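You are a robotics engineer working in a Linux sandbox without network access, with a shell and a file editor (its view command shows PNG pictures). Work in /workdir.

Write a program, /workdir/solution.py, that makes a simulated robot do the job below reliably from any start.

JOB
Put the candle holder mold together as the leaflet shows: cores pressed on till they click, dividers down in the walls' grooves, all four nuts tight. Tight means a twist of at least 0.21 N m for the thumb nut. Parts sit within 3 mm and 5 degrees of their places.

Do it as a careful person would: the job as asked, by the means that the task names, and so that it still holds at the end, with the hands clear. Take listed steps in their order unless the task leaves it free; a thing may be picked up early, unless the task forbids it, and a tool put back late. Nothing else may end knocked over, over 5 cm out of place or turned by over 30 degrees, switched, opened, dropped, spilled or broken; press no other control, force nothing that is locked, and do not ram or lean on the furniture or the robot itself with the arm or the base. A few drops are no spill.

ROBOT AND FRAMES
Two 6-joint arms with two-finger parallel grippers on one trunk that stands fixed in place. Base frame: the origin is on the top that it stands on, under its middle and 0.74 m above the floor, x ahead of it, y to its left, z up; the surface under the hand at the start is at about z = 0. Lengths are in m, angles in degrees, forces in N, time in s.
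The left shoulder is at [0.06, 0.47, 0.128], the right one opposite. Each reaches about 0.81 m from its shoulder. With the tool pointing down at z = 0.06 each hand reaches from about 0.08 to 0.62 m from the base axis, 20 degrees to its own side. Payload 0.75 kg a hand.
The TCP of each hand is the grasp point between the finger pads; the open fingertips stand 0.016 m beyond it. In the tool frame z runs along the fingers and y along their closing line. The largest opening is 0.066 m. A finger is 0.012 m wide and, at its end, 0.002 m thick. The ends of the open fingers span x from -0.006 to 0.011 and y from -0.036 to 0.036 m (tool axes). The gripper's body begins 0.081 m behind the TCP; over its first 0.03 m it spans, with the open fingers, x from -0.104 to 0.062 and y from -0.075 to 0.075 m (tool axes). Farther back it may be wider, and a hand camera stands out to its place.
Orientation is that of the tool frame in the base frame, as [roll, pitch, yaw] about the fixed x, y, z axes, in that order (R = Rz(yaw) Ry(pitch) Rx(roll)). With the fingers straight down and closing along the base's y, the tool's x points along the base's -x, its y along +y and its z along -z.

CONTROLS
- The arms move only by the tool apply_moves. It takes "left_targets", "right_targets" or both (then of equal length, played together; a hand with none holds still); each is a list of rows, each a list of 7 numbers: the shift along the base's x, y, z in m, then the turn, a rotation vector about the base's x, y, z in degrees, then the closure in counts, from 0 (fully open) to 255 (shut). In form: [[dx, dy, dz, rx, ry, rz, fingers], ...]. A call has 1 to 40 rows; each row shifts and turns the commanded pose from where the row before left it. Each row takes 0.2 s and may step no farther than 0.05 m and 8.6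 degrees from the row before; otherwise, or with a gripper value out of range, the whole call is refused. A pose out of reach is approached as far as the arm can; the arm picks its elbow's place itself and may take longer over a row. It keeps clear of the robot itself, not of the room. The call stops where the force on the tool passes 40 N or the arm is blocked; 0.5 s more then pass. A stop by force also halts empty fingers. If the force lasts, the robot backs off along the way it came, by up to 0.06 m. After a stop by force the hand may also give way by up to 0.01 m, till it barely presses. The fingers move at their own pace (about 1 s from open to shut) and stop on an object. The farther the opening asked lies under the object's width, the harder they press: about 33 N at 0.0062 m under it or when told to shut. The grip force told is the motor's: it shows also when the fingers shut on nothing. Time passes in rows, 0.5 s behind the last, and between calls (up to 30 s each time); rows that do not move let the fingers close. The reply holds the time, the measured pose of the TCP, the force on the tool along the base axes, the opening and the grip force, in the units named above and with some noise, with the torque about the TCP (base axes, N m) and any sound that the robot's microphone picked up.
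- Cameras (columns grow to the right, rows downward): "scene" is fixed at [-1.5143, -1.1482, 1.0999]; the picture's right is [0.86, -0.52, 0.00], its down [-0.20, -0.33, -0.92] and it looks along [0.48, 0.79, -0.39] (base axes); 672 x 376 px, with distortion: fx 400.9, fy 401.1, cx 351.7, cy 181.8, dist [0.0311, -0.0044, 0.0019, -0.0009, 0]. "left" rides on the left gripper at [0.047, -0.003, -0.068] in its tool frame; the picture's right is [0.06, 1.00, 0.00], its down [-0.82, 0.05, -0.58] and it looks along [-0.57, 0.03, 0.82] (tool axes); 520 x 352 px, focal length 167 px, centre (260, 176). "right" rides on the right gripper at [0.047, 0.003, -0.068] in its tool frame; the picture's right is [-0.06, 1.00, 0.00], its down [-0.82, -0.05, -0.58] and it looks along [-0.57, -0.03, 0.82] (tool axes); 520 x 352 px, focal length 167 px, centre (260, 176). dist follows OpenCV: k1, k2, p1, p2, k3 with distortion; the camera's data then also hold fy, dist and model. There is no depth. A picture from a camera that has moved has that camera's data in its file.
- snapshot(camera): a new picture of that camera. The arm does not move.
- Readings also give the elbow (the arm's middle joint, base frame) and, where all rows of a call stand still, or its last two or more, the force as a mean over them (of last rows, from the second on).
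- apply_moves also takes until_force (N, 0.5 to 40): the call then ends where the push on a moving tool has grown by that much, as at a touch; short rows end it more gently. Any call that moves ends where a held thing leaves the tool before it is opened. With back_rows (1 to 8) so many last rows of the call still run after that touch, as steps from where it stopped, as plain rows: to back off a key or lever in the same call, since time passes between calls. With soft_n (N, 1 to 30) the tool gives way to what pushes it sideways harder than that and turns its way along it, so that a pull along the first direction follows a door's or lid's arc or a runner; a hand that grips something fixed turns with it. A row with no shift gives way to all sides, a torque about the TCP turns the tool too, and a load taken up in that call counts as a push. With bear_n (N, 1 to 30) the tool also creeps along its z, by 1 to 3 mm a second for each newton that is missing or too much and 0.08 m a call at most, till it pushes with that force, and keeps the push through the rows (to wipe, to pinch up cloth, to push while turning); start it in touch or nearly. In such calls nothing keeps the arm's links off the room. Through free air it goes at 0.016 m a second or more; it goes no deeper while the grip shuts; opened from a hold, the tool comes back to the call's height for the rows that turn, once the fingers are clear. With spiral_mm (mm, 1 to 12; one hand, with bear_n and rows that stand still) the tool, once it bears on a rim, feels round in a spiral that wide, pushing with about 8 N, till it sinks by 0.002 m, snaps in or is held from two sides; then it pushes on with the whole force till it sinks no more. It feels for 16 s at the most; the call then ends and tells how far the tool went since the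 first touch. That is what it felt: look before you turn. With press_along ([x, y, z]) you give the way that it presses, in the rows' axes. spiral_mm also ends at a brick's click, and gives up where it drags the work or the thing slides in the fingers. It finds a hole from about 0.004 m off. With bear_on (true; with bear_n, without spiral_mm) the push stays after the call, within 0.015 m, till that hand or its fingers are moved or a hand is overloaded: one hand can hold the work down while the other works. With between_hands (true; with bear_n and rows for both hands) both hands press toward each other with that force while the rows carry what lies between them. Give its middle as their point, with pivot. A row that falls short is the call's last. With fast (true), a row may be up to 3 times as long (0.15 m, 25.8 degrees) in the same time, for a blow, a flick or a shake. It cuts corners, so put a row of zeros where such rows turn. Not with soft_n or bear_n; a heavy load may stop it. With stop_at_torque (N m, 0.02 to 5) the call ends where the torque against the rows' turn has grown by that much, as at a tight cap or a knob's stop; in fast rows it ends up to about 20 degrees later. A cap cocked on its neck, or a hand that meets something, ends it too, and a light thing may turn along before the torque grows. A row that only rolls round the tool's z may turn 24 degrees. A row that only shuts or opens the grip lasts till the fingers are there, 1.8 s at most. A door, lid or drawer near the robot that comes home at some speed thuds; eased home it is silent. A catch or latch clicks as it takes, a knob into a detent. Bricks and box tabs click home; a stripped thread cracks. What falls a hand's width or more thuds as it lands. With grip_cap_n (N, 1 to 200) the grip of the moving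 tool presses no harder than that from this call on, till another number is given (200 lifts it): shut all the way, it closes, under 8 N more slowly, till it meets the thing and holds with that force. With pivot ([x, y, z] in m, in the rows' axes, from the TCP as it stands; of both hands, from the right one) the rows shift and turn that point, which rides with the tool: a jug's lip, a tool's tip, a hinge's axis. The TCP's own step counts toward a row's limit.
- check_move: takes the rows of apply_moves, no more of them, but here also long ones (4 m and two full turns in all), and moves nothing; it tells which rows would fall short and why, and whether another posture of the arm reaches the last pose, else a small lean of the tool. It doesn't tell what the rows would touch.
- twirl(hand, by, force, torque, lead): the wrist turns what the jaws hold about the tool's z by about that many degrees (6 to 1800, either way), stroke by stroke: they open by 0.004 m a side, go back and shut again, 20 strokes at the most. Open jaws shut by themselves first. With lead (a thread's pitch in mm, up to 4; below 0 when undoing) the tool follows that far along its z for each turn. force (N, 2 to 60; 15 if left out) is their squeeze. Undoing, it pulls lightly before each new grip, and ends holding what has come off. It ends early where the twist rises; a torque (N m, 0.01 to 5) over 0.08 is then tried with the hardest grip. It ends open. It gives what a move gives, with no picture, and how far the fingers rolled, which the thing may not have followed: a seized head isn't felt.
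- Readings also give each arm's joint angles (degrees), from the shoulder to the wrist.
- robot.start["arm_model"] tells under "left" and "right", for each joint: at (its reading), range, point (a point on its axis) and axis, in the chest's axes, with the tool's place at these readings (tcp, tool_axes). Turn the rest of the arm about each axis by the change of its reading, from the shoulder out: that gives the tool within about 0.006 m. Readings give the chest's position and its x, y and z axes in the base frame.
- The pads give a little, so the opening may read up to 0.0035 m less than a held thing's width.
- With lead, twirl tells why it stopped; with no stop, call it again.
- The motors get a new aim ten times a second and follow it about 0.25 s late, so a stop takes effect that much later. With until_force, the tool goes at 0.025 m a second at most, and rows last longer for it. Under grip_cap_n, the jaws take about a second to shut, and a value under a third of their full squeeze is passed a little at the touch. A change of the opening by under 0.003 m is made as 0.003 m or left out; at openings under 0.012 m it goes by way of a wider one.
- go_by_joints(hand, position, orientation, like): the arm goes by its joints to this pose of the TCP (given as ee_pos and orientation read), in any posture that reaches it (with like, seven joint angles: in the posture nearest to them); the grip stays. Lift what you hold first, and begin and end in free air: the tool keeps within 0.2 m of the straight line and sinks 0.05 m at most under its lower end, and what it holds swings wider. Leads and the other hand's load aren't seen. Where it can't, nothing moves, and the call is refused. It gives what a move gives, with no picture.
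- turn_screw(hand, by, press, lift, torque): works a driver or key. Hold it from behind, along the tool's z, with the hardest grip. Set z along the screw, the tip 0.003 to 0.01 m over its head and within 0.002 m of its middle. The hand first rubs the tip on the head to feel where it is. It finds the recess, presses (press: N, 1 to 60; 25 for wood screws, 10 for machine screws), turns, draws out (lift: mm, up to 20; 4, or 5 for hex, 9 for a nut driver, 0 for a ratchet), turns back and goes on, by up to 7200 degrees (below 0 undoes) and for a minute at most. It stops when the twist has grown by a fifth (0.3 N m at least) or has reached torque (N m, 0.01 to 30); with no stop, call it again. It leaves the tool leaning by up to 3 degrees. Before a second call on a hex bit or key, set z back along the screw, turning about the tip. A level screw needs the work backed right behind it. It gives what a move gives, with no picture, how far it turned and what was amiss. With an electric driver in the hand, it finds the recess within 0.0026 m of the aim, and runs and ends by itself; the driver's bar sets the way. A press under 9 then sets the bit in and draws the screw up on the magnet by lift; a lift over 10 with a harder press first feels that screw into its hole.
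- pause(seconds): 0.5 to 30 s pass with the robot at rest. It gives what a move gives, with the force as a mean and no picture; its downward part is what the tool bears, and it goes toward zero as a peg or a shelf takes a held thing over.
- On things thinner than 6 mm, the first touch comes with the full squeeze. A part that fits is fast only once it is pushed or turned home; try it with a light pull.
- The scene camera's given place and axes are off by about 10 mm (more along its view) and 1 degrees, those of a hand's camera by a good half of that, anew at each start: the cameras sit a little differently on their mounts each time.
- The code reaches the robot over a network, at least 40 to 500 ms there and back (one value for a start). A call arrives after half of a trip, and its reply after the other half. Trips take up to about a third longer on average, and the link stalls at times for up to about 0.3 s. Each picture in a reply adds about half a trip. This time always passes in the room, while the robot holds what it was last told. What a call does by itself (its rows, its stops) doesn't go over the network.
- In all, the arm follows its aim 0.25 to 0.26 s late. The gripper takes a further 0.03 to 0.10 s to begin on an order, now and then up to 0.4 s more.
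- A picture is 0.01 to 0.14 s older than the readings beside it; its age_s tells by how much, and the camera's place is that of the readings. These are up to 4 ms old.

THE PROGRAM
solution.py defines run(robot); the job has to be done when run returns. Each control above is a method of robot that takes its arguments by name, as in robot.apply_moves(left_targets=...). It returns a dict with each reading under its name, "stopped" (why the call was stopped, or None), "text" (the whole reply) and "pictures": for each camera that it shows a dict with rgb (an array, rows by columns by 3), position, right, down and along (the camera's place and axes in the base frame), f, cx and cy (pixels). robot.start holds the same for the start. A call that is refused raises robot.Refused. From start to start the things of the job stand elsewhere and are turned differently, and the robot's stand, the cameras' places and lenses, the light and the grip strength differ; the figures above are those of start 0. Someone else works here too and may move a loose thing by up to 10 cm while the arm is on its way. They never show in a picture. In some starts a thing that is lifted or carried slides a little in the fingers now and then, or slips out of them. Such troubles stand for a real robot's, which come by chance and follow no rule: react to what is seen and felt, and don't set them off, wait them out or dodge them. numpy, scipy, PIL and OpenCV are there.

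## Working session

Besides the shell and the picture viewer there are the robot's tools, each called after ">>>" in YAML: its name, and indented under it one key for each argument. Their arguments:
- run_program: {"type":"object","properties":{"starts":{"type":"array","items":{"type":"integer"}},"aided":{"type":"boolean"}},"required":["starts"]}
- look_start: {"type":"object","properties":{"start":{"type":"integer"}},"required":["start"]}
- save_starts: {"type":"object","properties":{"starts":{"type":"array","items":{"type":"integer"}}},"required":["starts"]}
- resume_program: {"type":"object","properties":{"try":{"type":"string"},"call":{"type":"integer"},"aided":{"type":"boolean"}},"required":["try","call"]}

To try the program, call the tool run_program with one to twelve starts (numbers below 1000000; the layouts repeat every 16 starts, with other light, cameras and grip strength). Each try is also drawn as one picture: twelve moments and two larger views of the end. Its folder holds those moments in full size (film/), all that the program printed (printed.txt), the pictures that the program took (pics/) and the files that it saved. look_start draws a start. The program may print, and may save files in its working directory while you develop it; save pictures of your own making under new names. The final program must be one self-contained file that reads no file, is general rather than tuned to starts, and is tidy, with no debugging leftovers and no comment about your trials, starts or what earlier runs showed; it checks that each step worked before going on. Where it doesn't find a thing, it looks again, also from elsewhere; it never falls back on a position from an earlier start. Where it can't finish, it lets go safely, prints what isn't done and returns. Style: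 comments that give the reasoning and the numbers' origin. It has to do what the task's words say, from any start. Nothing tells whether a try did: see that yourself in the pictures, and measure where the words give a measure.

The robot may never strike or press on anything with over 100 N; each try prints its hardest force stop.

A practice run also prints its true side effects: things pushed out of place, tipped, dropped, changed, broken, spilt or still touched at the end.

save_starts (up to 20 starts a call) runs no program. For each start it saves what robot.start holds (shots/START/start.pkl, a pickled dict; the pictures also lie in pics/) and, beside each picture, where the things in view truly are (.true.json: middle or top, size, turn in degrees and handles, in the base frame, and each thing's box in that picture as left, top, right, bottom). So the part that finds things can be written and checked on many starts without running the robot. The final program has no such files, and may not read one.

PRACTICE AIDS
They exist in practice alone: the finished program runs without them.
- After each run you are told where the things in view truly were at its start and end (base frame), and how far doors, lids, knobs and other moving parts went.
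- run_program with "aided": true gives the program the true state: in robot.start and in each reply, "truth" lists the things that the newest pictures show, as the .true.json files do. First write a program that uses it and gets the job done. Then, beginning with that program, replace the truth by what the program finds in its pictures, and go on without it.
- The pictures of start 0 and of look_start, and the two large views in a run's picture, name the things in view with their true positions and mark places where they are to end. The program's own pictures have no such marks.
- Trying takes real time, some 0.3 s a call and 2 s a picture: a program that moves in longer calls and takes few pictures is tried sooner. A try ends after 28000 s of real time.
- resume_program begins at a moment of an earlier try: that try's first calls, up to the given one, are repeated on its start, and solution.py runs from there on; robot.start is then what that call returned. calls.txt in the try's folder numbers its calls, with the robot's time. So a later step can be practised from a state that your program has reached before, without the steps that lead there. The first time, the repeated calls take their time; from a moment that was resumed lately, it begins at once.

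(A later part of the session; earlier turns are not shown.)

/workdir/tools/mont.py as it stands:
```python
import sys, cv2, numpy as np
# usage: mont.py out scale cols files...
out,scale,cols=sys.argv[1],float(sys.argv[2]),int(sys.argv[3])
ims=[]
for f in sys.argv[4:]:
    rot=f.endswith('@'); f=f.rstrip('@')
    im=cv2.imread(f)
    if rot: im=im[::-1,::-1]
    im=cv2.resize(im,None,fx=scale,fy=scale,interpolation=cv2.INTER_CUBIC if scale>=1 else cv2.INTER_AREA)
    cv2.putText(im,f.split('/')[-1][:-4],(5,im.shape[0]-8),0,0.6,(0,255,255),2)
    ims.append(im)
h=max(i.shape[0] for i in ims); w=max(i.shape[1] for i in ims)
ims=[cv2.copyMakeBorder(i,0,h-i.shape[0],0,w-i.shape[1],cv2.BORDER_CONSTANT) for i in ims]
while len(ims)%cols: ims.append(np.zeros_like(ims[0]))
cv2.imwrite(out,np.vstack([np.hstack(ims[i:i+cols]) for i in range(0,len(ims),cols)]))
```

```bash
cd /workdir; cat > tools/late.sh <<'E'
#!/bin/bash
# late.sh RUN starts... : six of the last pictures of each try
r=$1; shift; files=""; rm -f tmp/l_*.png
for s in "$@"; do all=($(ls runs/${r}_start$s/pics/*.png | sort -t/ -k4 -n)); n=${#all[@]}
 for k in 50 40 30 20 10 1; do f=${all[$((n-k))]}; o=tmp/l_${s}_$(basename $f); cp $f $o; files="$files $o"; done; done
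python3 tools/mont.py tmp/m.png 0.6 6 $files
E
bash tools/late.sh 038 218 221 223 224; grep -c snapshot runs/038_start226/calls.txt; ls runs/038_start226/pics/*.png | sort -t/ -k4 -n | sed -n 24,110p | xargs -n1 basename | tr '\n' ' '
```

```text
196
067_right.png 073_right.png 076_right.png 078_right.png 087_right.png 092_left.png 098_left.png 101_left.png 103_left.png 112_left.png 116_left.png 122_left.png 124_left.png 126_left.png 135_left.png 139_left.png 145_left.png 147_left.png 149_left.png 151_left.png 153_left.png 155_left.png 161_left.png 164_left.png 170_left.png 172_left.png 174_left.png 178_left.png 180_left.png 183_left.png 185_left.png 188_left.png 191_left.png 194_left.png 196_left.png 199_left.png 201_left.png 205_left.png 207_left.png 210_left.png 212_left.png 215_left.png 218_left.png 221_left.png 223_left.png 226_left.png 233_left.png 238_left.png 240_left.png 242_left.png 245_left.png 247_left.png 252_right.png 254_right.png 256_right.png 258_right.png 260_right.png 265_right.png 271_right.png 273_right.png 275_right.png 277_right.png 279_right.png 281_right.png 286_right.png 290_right.png 295_right.png 297_right.png 299_right.png 301_right.png 303_right.png 309_right.png 312_right.png 317_right.png 319_right.png 322_right.png 325_right.png 327_right.png 330_right.png 332_right.png 335_right.png 337_right.png 339_right.png 341_right.png 347_right.png 350_right.png 355_right.png 
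```

View /workdir/tmp/m.png

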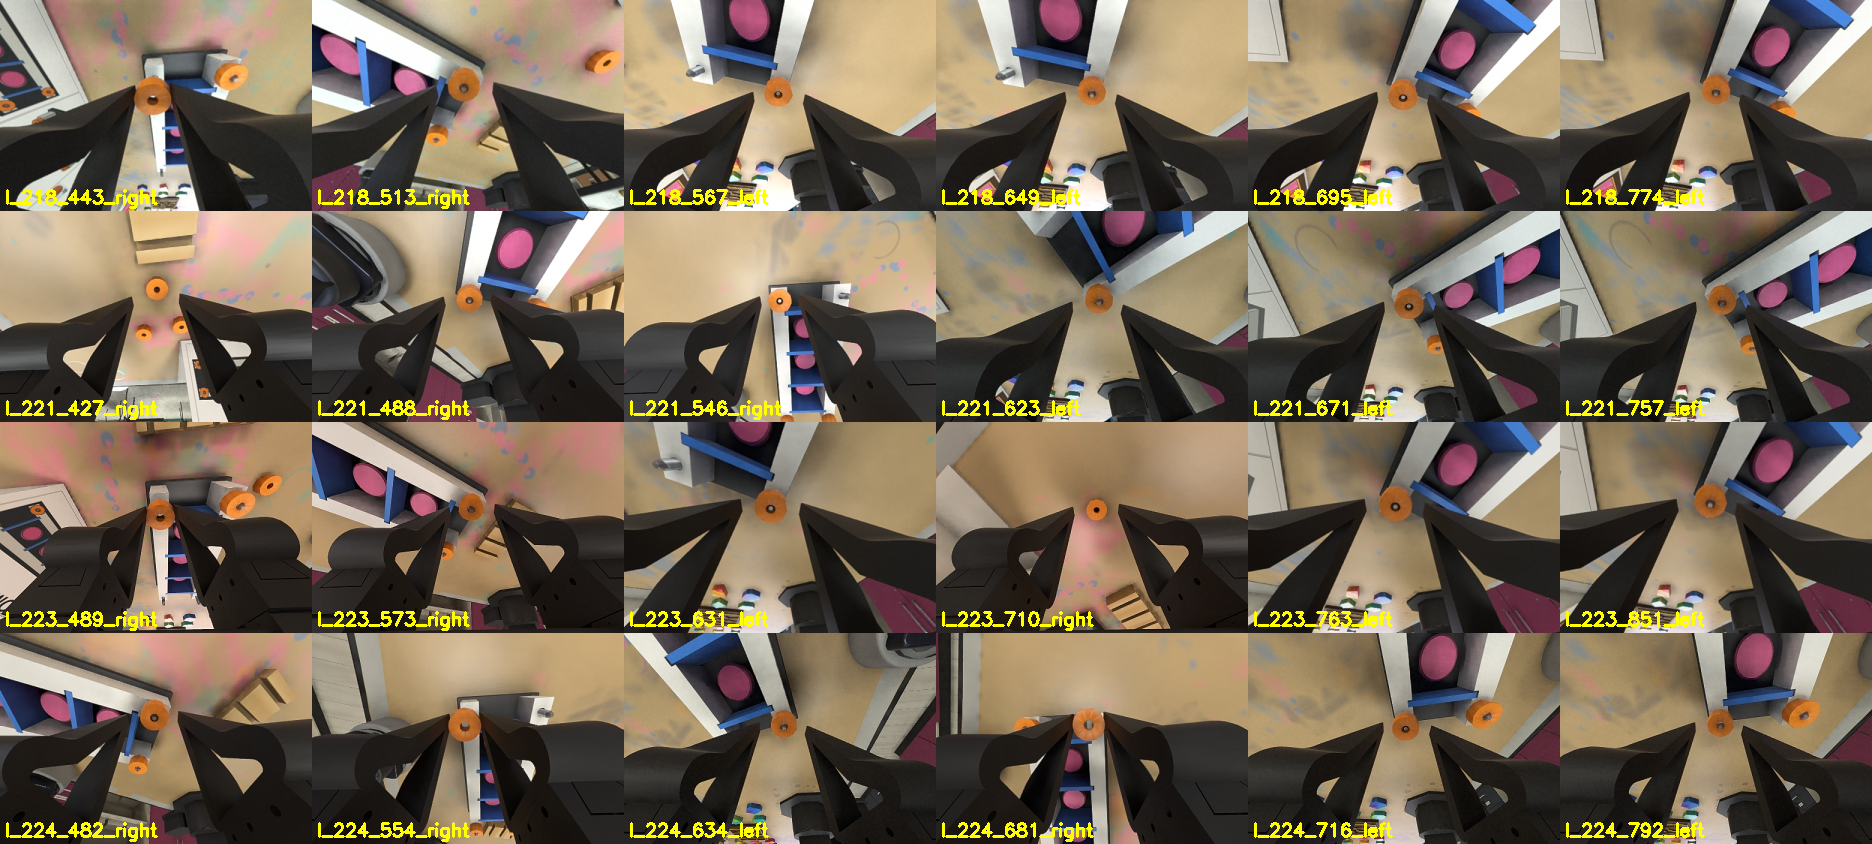

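```bash
cd /workdir && cmp solution.py final.py && cmp solution.py tmp/final_ctx9b.py && echo same && wc -l solution.py && python3 -c "import ast;ast.parse(open('solution.py').read());print('parses')" && grep -n -i -E "open\(|imwrite|np\.save|pickle|truth|DEV|start [0-9]|trial|earlier run" solution.py | head; ls; sed -n 1,80p solution.py
```

```text
same
2046 solution.py
parses
79:    """Covariance of a pose from its standard deviations."""
final.py
lib
pics
runs
shots
solution.py
src
start0
tmp
tools
"""Assemble the candle holder mold: three cores, two walls, four dividers, four nuts.

The arms read their own pose several degrees wrong, so the program first calibrates
joint offsets and hand cameras against the plate and the parts.  Every grasp and every
fit is then aimed by fitting the parts' edges in a fresh picture, and is checked by
sight and by feel before the next one begins.  When a part has been moved or has slipped,
the table is surveyed anew; a fallen part is freed, and stood up by passing it from hand
to hand.  Lengths are in m, angles in radians.
"""
import contextlib
import copy
import itertools
import math
import random

import cv2
import numpy as np

DEG = math.pi / 180
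UP = np.array([0.0, 0.0, 1.0])
TOOL_DOWN = np.diag([-1.0, 1.0, -1.0])


class Trouble(Exception):
    """A step went wrong; the caller looks again and tries anew."""


# --------------------------------------------------------------------------- poses

def turn(vector):
    return cv2.Rodrigues(np.asarray(vector, float))[0]


def turn_vector(rotation):
    return cv2.Rodrigues(np.ascontiguousarray(rotation))[0].ravel()


def frame(rotation=np.eye(3), position=(0, 0, 0)):
    pose = np.eye(4)
    pose[:3, :3], pose[:3, 3] = rotation, position
    return pose


def upright(x, y, z=0.0, yaw=0.0):
    return frame(turn(yaw * UP), (x, y, z))


def raised(pose, height):
    return upright(0, 0, height) @ pose


def inverse(pose):
    return frame(pose[:3, :3].T, -pose[:3, :3].T @ pose[:3, 3])


def carry(pose, points):
    return np.asarray(points) @ pose[:3, :3].T + pose[:3, 3]


def nudge(pose, step):
    """The pose shifted by step[:3] and turned by step[3:], both in its own axes."""
    return pose @ frame(turn(step[3:]), step[:3])


def step_between(start, end):
    change = inverse(start) @ end
    return np.r_[change[:3, 3], turn_vector(change[:3, :3])]


def adjoint(pose):
    """Maps a small step in the pose's own axes to the same motion in its parent's."""
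    rotation, matrix = pose[:3, :3], np.zeros((6, 6))
    matrix[:3, :3] = matrix[3:, 3:] = rotation
    matrix[:3, 3:] = np.cross(pose[:3, 3], rotation.T).T
    return matrix


def spread(shift, lift, tilt, yaw):
    """Covariance of a pose from its standard deviations."""
    return np.diag(np.square([shift, shift, lift, tilt, tilt, yaw]))
```

```bash
cd /workdir && ls runs | tail -20; ls runs/*038* | head -30; grep -n -i -E "def tighten|def .*nut|twist|torque" solution.py | head -60
```

```text
035_start114
035_start115
035_start116
035_start117
036_start120
036_start121
036_start123
037_start116
038_start216
038_start217
038_start218
038_start219
038_start220
038_start221
038_start222
038_start223
038_start224
038_start225
038_start226
038_start227
runs/038_start216:
calls.txt
film
film.png
pics
printed.txt
solution.py

runs/038_start217:
calls.txt
film
film.png
pics
printed.txt
solution.py

runs/038_start218:
calls.txt
film
film.png
pics
printed.txt
solution.py

runs/038_start219:
calls.txt
film
film.png
pics
printed.txt
243:def nut_edges(eye):
937:                if "stop_at_torque" not in options or "torque" not in self.reply["stopped"]:
1173:    """How awkward a tool pose is: stretched, folded, twisted or hemmed in.  Infinite if impossible."""
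1472:# The twist to be read at a tight nut: the 0.21 N m asked, 0.05 N m of friction in the wrist,
1754:    def __init__(self, bench, nut):
1836:                self.roll(self.end, (15 if height > 0.0025 else 5) * DEG, stop_at_torque=0.1)
1845:        """Short strokes with the full grip, until two of them have met the twist of a tight nut.
1852:            twists = [0.0]
1856:                    twists.append(arm.reply[arm.side + "_ft_torque"][2])
1858:            proofs += max(twists) >= TIGHT
1863:    def tighten(self):
1883:    def slack_nuts(self):
```

```bash
cd /workdir && sed -n 1468,1480p solution.py; sed -n 1745,1905p solution.py; for s in 216 217 226; do echo == $s; head -c 1500 runs/038_start$s/printed.txt; done
```

```text
GUIDED_AT = {"core": 0.0, "wall": STUD_X, "divider": SIZE["divider"][0] / 2, "nut": 0.0}
NUT_START = 0.008   # above its seat, where a nut rests on the first turn of the thread
HANDOVER = (0.29, 0.0, 0.2)   # in easy reach of both arms, and well above the mold
FULL_GRIP = 200   # N; this lifts the cap
# The twist to be read at a tight nut: the 0.21 N m asked, 0.05 N m of friction in the wrist,
# and twice the reading's noise.
TIGHT = 0.32


def guided_ends(kind, pose):
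    return carry(pose, np.outer((1, -1), (GUIDED_AT[kind], 0, 0)))


        part.seat, part.floor = seat, None
        bench.loose.remove(part)
        bench.plate.riders.append(part)
        return True


class Wrench:
    """A hand that turns a nut down its stud, stroke by stroke, with its last joint."""

    def __init__(self, bench, nut):
        self.bench, self.nut = bench, nut
        self.opening = nut.size[1] + 2 * COMING
        obstacles, hand = bench.obstacles(nut), hand_points(self.opening)
        sweeps = []
        for arm in bench.arms:
            rolls = np.arange(-160, 161, 10) * DEG
            free = [stance_cost(arm, self.tool_at(arm, roll, 0), hand, hand, obstacles) < math.inf
                    and obstacles.gaps(carry(self.tool_at(arm, roll, 0), HAND_BODY)).min() > 0.012
                    for roll in rolls]
            for first in range(len(rolls)):
                count = (free[first:] + [False]).index(False)
                if count > 3:
                    span = rolls[[first, first + count - 1]]
                    reach = np.linalg.norm(arm.wrist(self.tool_at(arm, 0, 0)))
                    sweeps.append((min(span[1] - span[0], 240 * DEG) - 5 * reach, arm, span))
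        if not sweeps:
            raise Trouble("no hand has room to turn the nut")
        _, self.arm, span = max(sweeps, key=lambda sweep: sweep[0])
        self.start, self.end = span[::self.arm.sense]   # clockwise, seen from above

    def tool_at(self, arm, roll, height):
        """The upright tool on a nut that is this far above its seat, with the last joint at `roll`."""
        place = carry(self.bench.plate.pose, [*self.nut.seat[:2, 3], WALL_TOP + height + TIP_Z + 0.005])
        toward = place - arm.shoulder
        return tool_pose(place, math.atan2(toward[1], toward[0]) - arm.sense * roll)

    def roll(self, to, step, **options):
        arm = self.arm
        change = np.r_[0, 0, 0, 0, 0, to - arm.offsets[5] - arm.rest[5]]
        count = math.ceil(abs(change[5]) / step)
        arm.drive([arm.rest + change * (i + 1) / count for i in range(count)], **options)

    def look(self, shift):
        """Measure the mold, and how far above its seat the nut still is."""
        bench, nut = self.bench, self.nut
        view = self.arm.look()
        tries = ((shift, 0.6), (0.015, 0.6), (shift, 0.5))   # near, farther, then with a poorer match
        if not any(bench.locate(view, bench.plate, doubt, share=share).good(share=share)
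                   for doubt, share in tries):
            raise Trouble("the mold is not where it was")
        fit = Fit(nut, [view], nut.pose, spread(0.001, 0.002, 0.3 * DEG, 0.1 * DEG), (5, 3, 2), bench.parts)
        if not fit.good(share=0.5):
            rim = carry(inverse(view.camera) @ nut.pose, ring(nut.size * UP, 0.009, 12, "nut")[:, :3])
            column, row = np.clip(view.project(rim), 0, np.array(view.fingers.shape[::-1]) - 1).astype(int).T
            if not colour_mask(view, "nut")[row, column].any():
                bench.plate.riders.remove(nut)
                bench.lost.append(nut)
            raise Trouble("the nut does not sit on its stud")
        nut.seat[2, 3] = (inverse(bench.plate.pose) @ fit.pose)[2, 3]
        bench.plate.put(bench.plate.pose)
        return nut.seat[2, 3] - WALL_TOP

    def grip(self, height, force, shift=0.0):
        """Come down on the nut and shut; tells whether the pads hold it, clear of the wall."""
        arm = self.arm
        goal = self.tool_at(arm, self.start, np.clip(height - 0.0015, 0, 0.008)) @ upright(-shift, 0)
        arm.move(goal, step=0.004)
        for _ in range(2):
            if np.linalg.norm(arm.error(goal)) > 0.002:
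                arm.move(raised(goal, 0.01), step=0.008)
                arm.move(goal, step=0.004)
        arm.set_opening(0, grip_cap_n=force)
        tip = carry(inverse(self.bench.plate.pose) @ arm.tool, [0, 0, TIP_Z])
        return abs(arm.opening - self.nut.size[1]) < 0.0015 and tip[2] > WALL_TOP + 0.0015

    def rise(self):
        """Let go, and swing back for the next stroke well above the wall."""
        arm = self.arm
        arm.set_opening(self.opening)
        arm.move(upright(0, 0, self.tool_at(arm, 0, 0.019)[2, 3] - arm.tool[2, 3]) @ arm.tool, step=0.008)
        self.roll(self.start, 22 * DEG)

    def run_down(self):
        """Quick strokes with a light grip, which slips before it could harm the thread."""
        arm, lowest, idle = self.arm, math.inf, 0
        while idle < 6:
            height = self.look(0.003)
            lowest, idle = (height, 0) if height < lowest - 0.0005 else (lowest, idle + 1)
            met = False
            if self.grip(height, 10):
                arm.press(4 if height > 0.006 else 1)   # the thread catches under a light push
                self.roll(self.end, (15 if height > 0.0025 else 5) * DEG, stop_at_torque=0.1)
                met = arm.reply["stopped"]
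            self.rise()
            if met and self.look(0.003) < 0.0015:
                return
        if lowest > 0.0015:
            raise Trouble("the nut does not run down its thread")

    def pull_tight(self):
        """Short strokes with the full grip, until two of them have met the twist of a tight nut.

        The pads slip over the nut's twelve corners soon after that, so no stroke can strip the
        thread.  They bite best with their middle, which lies 3 mm beside the wrist's axis."""
        arm, proofs = self.arm, 0
        for _ in range(8):
            self.look(0.006)
            twists = [0.0]
            if self.grip(0, FULL_GRIP, 0.003):
                for angle in np.arange(9, 37, 9) * DEG:
                    self.roll(self.start + arm.sense * angle, 4.5 * DEG)
                    twists.append(arm.reply[arm.side + "_ft_torque"][2])
            self.rise()
            proofs += max(twists) >= TIGHT
            if proofs == 2 and self.look(0.006) < 0.0015:
                return
        raise Trouble("the nut does not get tight")

    def tighten(self):
        bench, arm = self.bench, self.arm
        bench.travel(arm, self.tool_at(arm, self.start, 0.025))
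        arm.set_opening(self.opening)
        self.run_down()
        self.pull_tight()
        self.nut.tight = True


class Job:
    """Takes the leaflet's steps in order, and starts a step afresh when it has gone wrong."""

    def __init__(self, robot):
        self.bench, self.hold = Bench(robot), None
        self.setbacks = self.stages = 0   # since the last part went into its place

    def free_seats(self, kind):
        fitted = self.bench.fitted(kind) if self.bench.plate else []
        return [seat for seat in SEATS[kind] if all(gap(seat, part.seat) > 0.01 for part in fitted)]

    def slack_nuts(self):
        return [nut for nut in self.bench.fitted("nut") if not nut.tight] if self.bench.plate else []

    def to_do(self):
        return [kind for kind in SEATS if self.free_seats(kind)]

    def transfers(self, part, room, wary):
        """The ways to take a part to a free seat; or to the other hand, or just out of the way.

        Unless `wary`, the hand may brush other fallen parts."""
        bench, whim = self.bench, max(self.setbacks - 1, 0)
        brushed = [other for other in bench.loose if other.floor is None and not wary]
        obstacles = bench.obstacles(part, *brushed, clutter=wary)
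        grips = all_grips(bench.arms, part)
        source = stances(grips, part, part.pose, room, obstacles, whim)
        if self.setbacks:
            source = bench.allowed(part, source)
        if not source:
            return []
        if part.upturned:
            offers = dict.fromkeys(shared_grips(bench.arms, part), (0.0, 0.0))
            return [Transfer(part, source, offers, part.pose)]
        if part.kind != self.to_do()[0]:
== 216
The mold is together, and all four nuts are tight.
== 217
Setback: the core is not where it was.
Setback: the right arm stopped: stopped in row 14 (right hand): the held thing left the tool; the commanded pose is now the measured one.
The mold is together, and all four nuts are tight.
== 226
Setback: the wall does not go into its place.
The mold is together, and all four nuts are tight.
```

```bash
cd /workdir && wc -l runs/038_start226/calls.txt && sed -n 1,6p runs/038_start226/calls.txt | cut -c1-260; tail -30 runs/038_start226/calls.txt | cut -c1-260; ls runs/038_start226/pics | sed -n 320,340p
```

```text
822 runs/038_start226/calls.txt
1 4.2 s apply_moves
2 6.9 s apply_moves
3 8.4 s apply_moves
4 9.3 s apply_moves
5 11.1 s apply_moves
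6 11.3 s snapshot
793 1710.7 s apply_moves
794 1712.3 s apply_moves
795 1724.6 s apply_moves
796 1729.4 s apply_moves
797 1730.5 s apply_moves
798 1732.5 s apply_moves
799 1735.8 s apply_moves
800 1736.0 s snapshot
801 1736.3 s snapshot
802 1739.0 s apply_moves
803 1740.3 s apply_moves
804 1741.5 s apply_moves
805 1742.6 s apply_moves
806 1743.7 s apply_moves
807 1744.8 s apply_moves
808 1746.3 s apply_moves
809 1748.3 s apply_moves
810 1749.4 s apply_moves
811 1749.6 s snapshot
812 1752.2 s apply_moves
813 1753.5 s apply_moves
814 1754.5 s apply_moves
815 1755.6 s apply_moves
816 1756.7 s apply_moves
817 1757.8 s apply_moves
818 1759.0 s apply_moves
819 1761.1 s apply_moves
820 1762.2 s apply_moves
821 1762.3 s snapshot
822 1767.8 s apply_moves
620_right.png
632_right.json
632_right.png
642_right.json
642_right.png
648_left.json
648_left.png
655_left.json
655_left.png
657_left.json
657_left.png
659_left.json
659_left.png
664_left.json
664_left.png
667_left.json
667_left.png
675_left.json
675_left.png
684_left.json
684_left.png
```

```bash
cd /workdir && ls runs/038_start226/pics/*.png | sed 's/.*\///' | sort -n | awk -F_ '$1>=150 && $1<=275' | tr '\n' ' '; echo; cat tools/mont.py | head -20; cat tools/crop.py | head -20; grep -n "does not go into its place" solution.py
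```

```text
151_left.png 153_left.png 155_left.png 161_left.png 164_left.png 170_left.png 172_left.png 174_left.png 178_left.png 180_left.png 183_left.png 185_left.png 188_left.png 191_left.png 194_left.png 196_left.png 199_left.png 201_left.png 205_left.png 207_left.png 210_left.png 212_left.png 215_left.png 218_left.png 221_left.png 223_left.png 226_left.png 233_left.png 238_left.png 240_left.png 242_left.png 245_left.png 247_left.png 252_right.png 254_right.png 256_right.png 258_right.png 260_right.png 265_right.png 271_right.png 273_right.png 275_right.png 
import sys, cv2, numpy as np
# usage: mont.py out scale cols files...
out,scale,cols=sys.argv[1],float(sys.argv[2]),int(sys.argv[3])
ims=[]
for f in sys.argv[4:]:
    rot=f.endswith('@'); f=f.rstrip('@')
    im=cv2.imread(f)
    if rot: im=im[::-1,::-1]
    im=cv2.resize(im,None,fx=scale,fy=scale,interpolation=cv2.INTER_CUBIC if scale>=1 else cv2.INTER_AREA)
    cv2.putText(im,f.split('/')[-1][:-4],(5,im.shape[0]-8),0,0.6,(0,255,255),2)
    ims.append(im)
h=max(i.shape[0] for i in ims); w=max(i.shape[1] for i in ims)
ims=[cv2.copyMakeBorder(i,0,h-i.shape[0],0,w-i.shape[1],cv2.BORDER_CONSTANT) for i in ims]
while len(ims)%cols: ims.append(np.zeros_like(ims[0]))
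cv2.imwrite(out,np.vstack([np.hstack(ims[i:i+cols]) for i in range(0,len(ims),cols)]))
import sys, cv2, numpy as np
# crop.py out scale cols file:x:y:w:h ...
out,scale,cols=sys.argv[1],int(sys.argv[2]),int(sys.argv[3])
ims=[]
for a in sys.argv[4:]:
    f,x,y,w,h=a.split(':'); x,y,w,h=map(int,(x,y,w,h))
    im=cv2.imread(f)[y:y+h,x:x+w]
    im=cv2.resize(im,None,fx=scale,fy=scale,interpolation=cv2.INTER_NEAREST if scale>5 else cv2.INTER_CUBIC); ims.append(im)
h=max(i.shape[0] for i in ims); w=max(i.shape[1] for i in ims)
ims=[cv2.copyMakeBorder(i,0,h-i.shape[0]+4,0,w-i.shape[1]+4,cv2.BORDER_CONSTANT) for i in ims]
while len(ims)%cols: ims.append(np.zeros_like(ims[0]))
cv2.imwrite(out,np.vstack([np.hstack(ims[i:i+cols]) for i in range(0,len(ims),cols)]))
1694:        raise Trouble(f"the {kind} does not go into its place")
```

```bash
cd /workdir && P=runs/038_start226/pics; python3 tools/mont.py tmp/m.png 1.0 3 $P/174_left.png $P/178_left.png $P/199_left.png $P/226_left.png $P/247_left.png $P/275_right.png; sed -n 1625,1696p solution.py
```

```text
        self.look()
        arm.move(self.goal(raised(place, -0.001)), step=0.004, touching=True)
        arm.press(5, self.held[:3, 3])
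        self.follow()
        if part.pose[2, 3] > 0.005:
            raise Trouble(f"something lies where the {part.kind} was to stand")
        self.let_go()
        part.floor, view = 0.0, arm.look()
        if not bench.locate(view, part).good():
            raise Trouble(f"the {part.kind} does not stand where it was put")
        if part.kind == "wall" and not part.lying:
            face_grooves(part, [view])

    def put_aside(self):
        """Set the part down on the free spot that suits the present grip best."""
        part, obstacles = self.part, self.bench.obstacles(self.part, clutter=True)
        hand, load = hand_points(part.size[1] + 2 * COMING), carry(self.held, part.points())
        spots = [spot @ upright(0, 0, 0, spin) for spot in free_spots(part, obstacles)
                 for spin in part.spins()]
        costs = [stance_cost(self.arm, self.goal(spot), hand, load, obstacles) + gap(spot, part.pose)
                 + obstacles.crowding(carry(spot, part.points()), 0.04) for spot in spots]
        if min(costs, default=math.inf) == math.inf:
            raise Trouble(f"there is no room to put the {part.kind} down")
        self.set_down(spots[np.argmin(costs)])

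    def aim(self, seat, shift=0.001):
        """Measure the part and the mold in one picture; returns the part's place over its seat."""
        bench = self.bench
        view = self.look()
        fit = bench.locate(view, bench.plate, shift)
        if self.part.kind == "divider":
            bench.locate(view, bench.plate, 0.0005, bench.fitted("wall"))
        if fit.expected > 60 and fit.share < 0.3:
            raise Trouble("the mold is not where it was")
        return self.over(seat)

    def over(self, seat):
        """The part's level offset from its seat, and the height of its higher end."""
        self.follow()
        ends = guided_ends(self.part.kind, inverse(self.bench.plate.pose @ seat) @ self.part.pose)
        return ends[:, :2].mean(axis=0), ends[:, 2].max()

    def seat_goal(self, seat, offset, height):
        return self.goal(self.bench.plate.pose @ seat @ upright(*offset, height))

    def enter(self, seat):
        """Bring the part onto its pin, studs or grooves; where it lands on a rim, lift and try beside."""
        bench, arm, kind = self.bench, self.arm, self.part.kind
        entry, search = ENTRY[kind], HoleSearch(CAPTURE[kind])
        bench.travel(arm, self.seat_goal(seat, (0, 0), TRAVEL_HEIGHT - seat[2, 3]), self.part)
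        self.aim(seat, 0.004)
        # Coming in from the side keeps the first joint sliding; it would stick on a small correction.
        outward = self.part.pose[:3, 3] - arm.shoulder
        aside = upright(*np.cross(UP, outward) / np.linalg.norm(outward) * 0.005)
        misses = np.zeros(2)
        for attempt in range(10):
            # One miss may be chance or a skid on the rim; what keeps coming back is the arm's habit.
            offset = search.best()
            aim = offset - misses / (attempt + 1.5)
            arm.move(aside @ self.seat_goal(seat, aim, entry + 0.014), step=0.012)
            self.aim(seat)
            arm.move(self.seat_goal(seat, aim, entry + 0.007), self.seat_goal(seat, aim, entry - 0.007),
                     step=0.003, touching=True)
            landed, height = self.aim(seat)
            if height < entry - (0.002 if kind == "nut" else 0.003) and self.go_home(seat):
                return
            search.missed(offset)
            misses += np.clip(landed - aim, -0.004, 0.004)
            arm.move(self.seat_goal(seat, self.over(seat)[0], entry + 0.006), step=0.004, touching=True)
        raise Trouble(f"the {kind} does not go into its place")

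    def go_home(self, seat):
```

View /workdir/tmp/m.png

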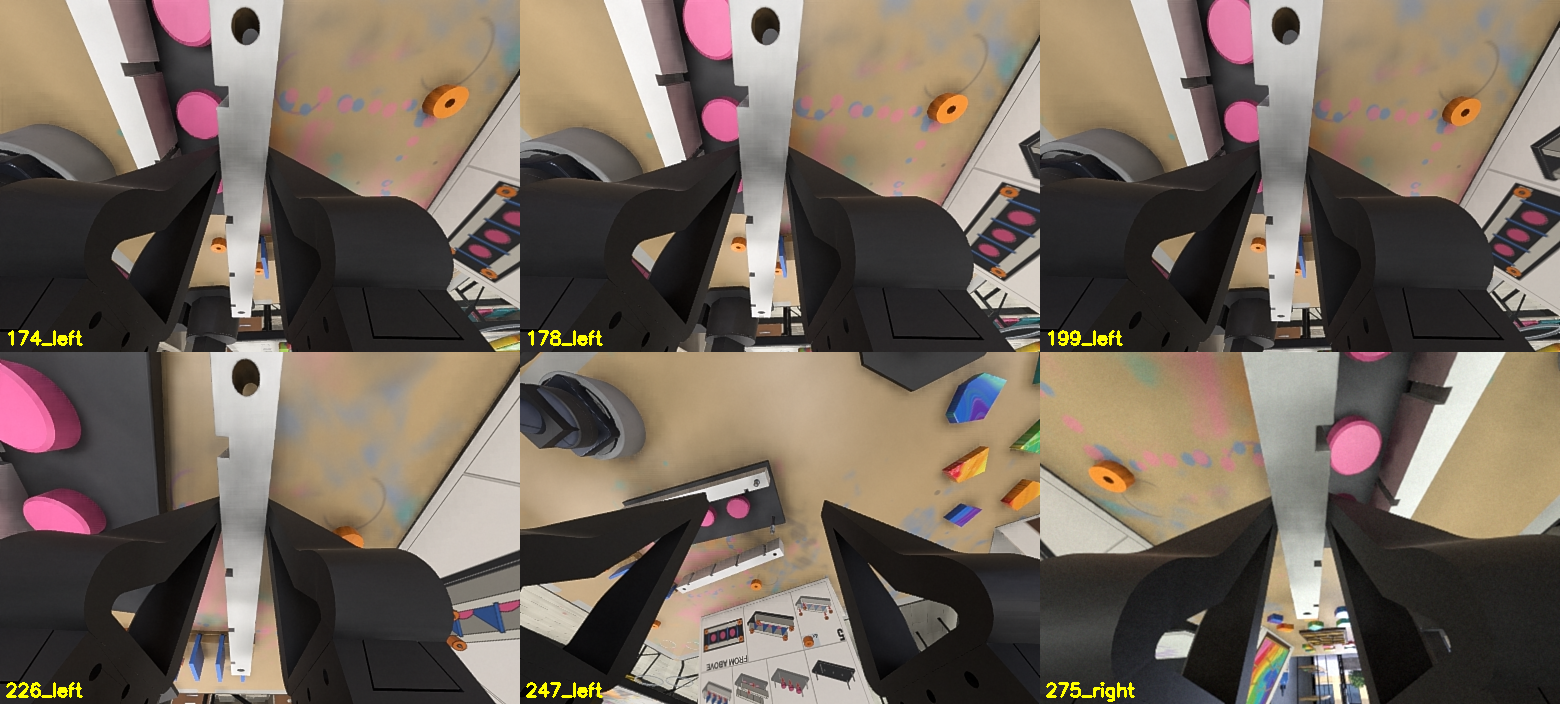

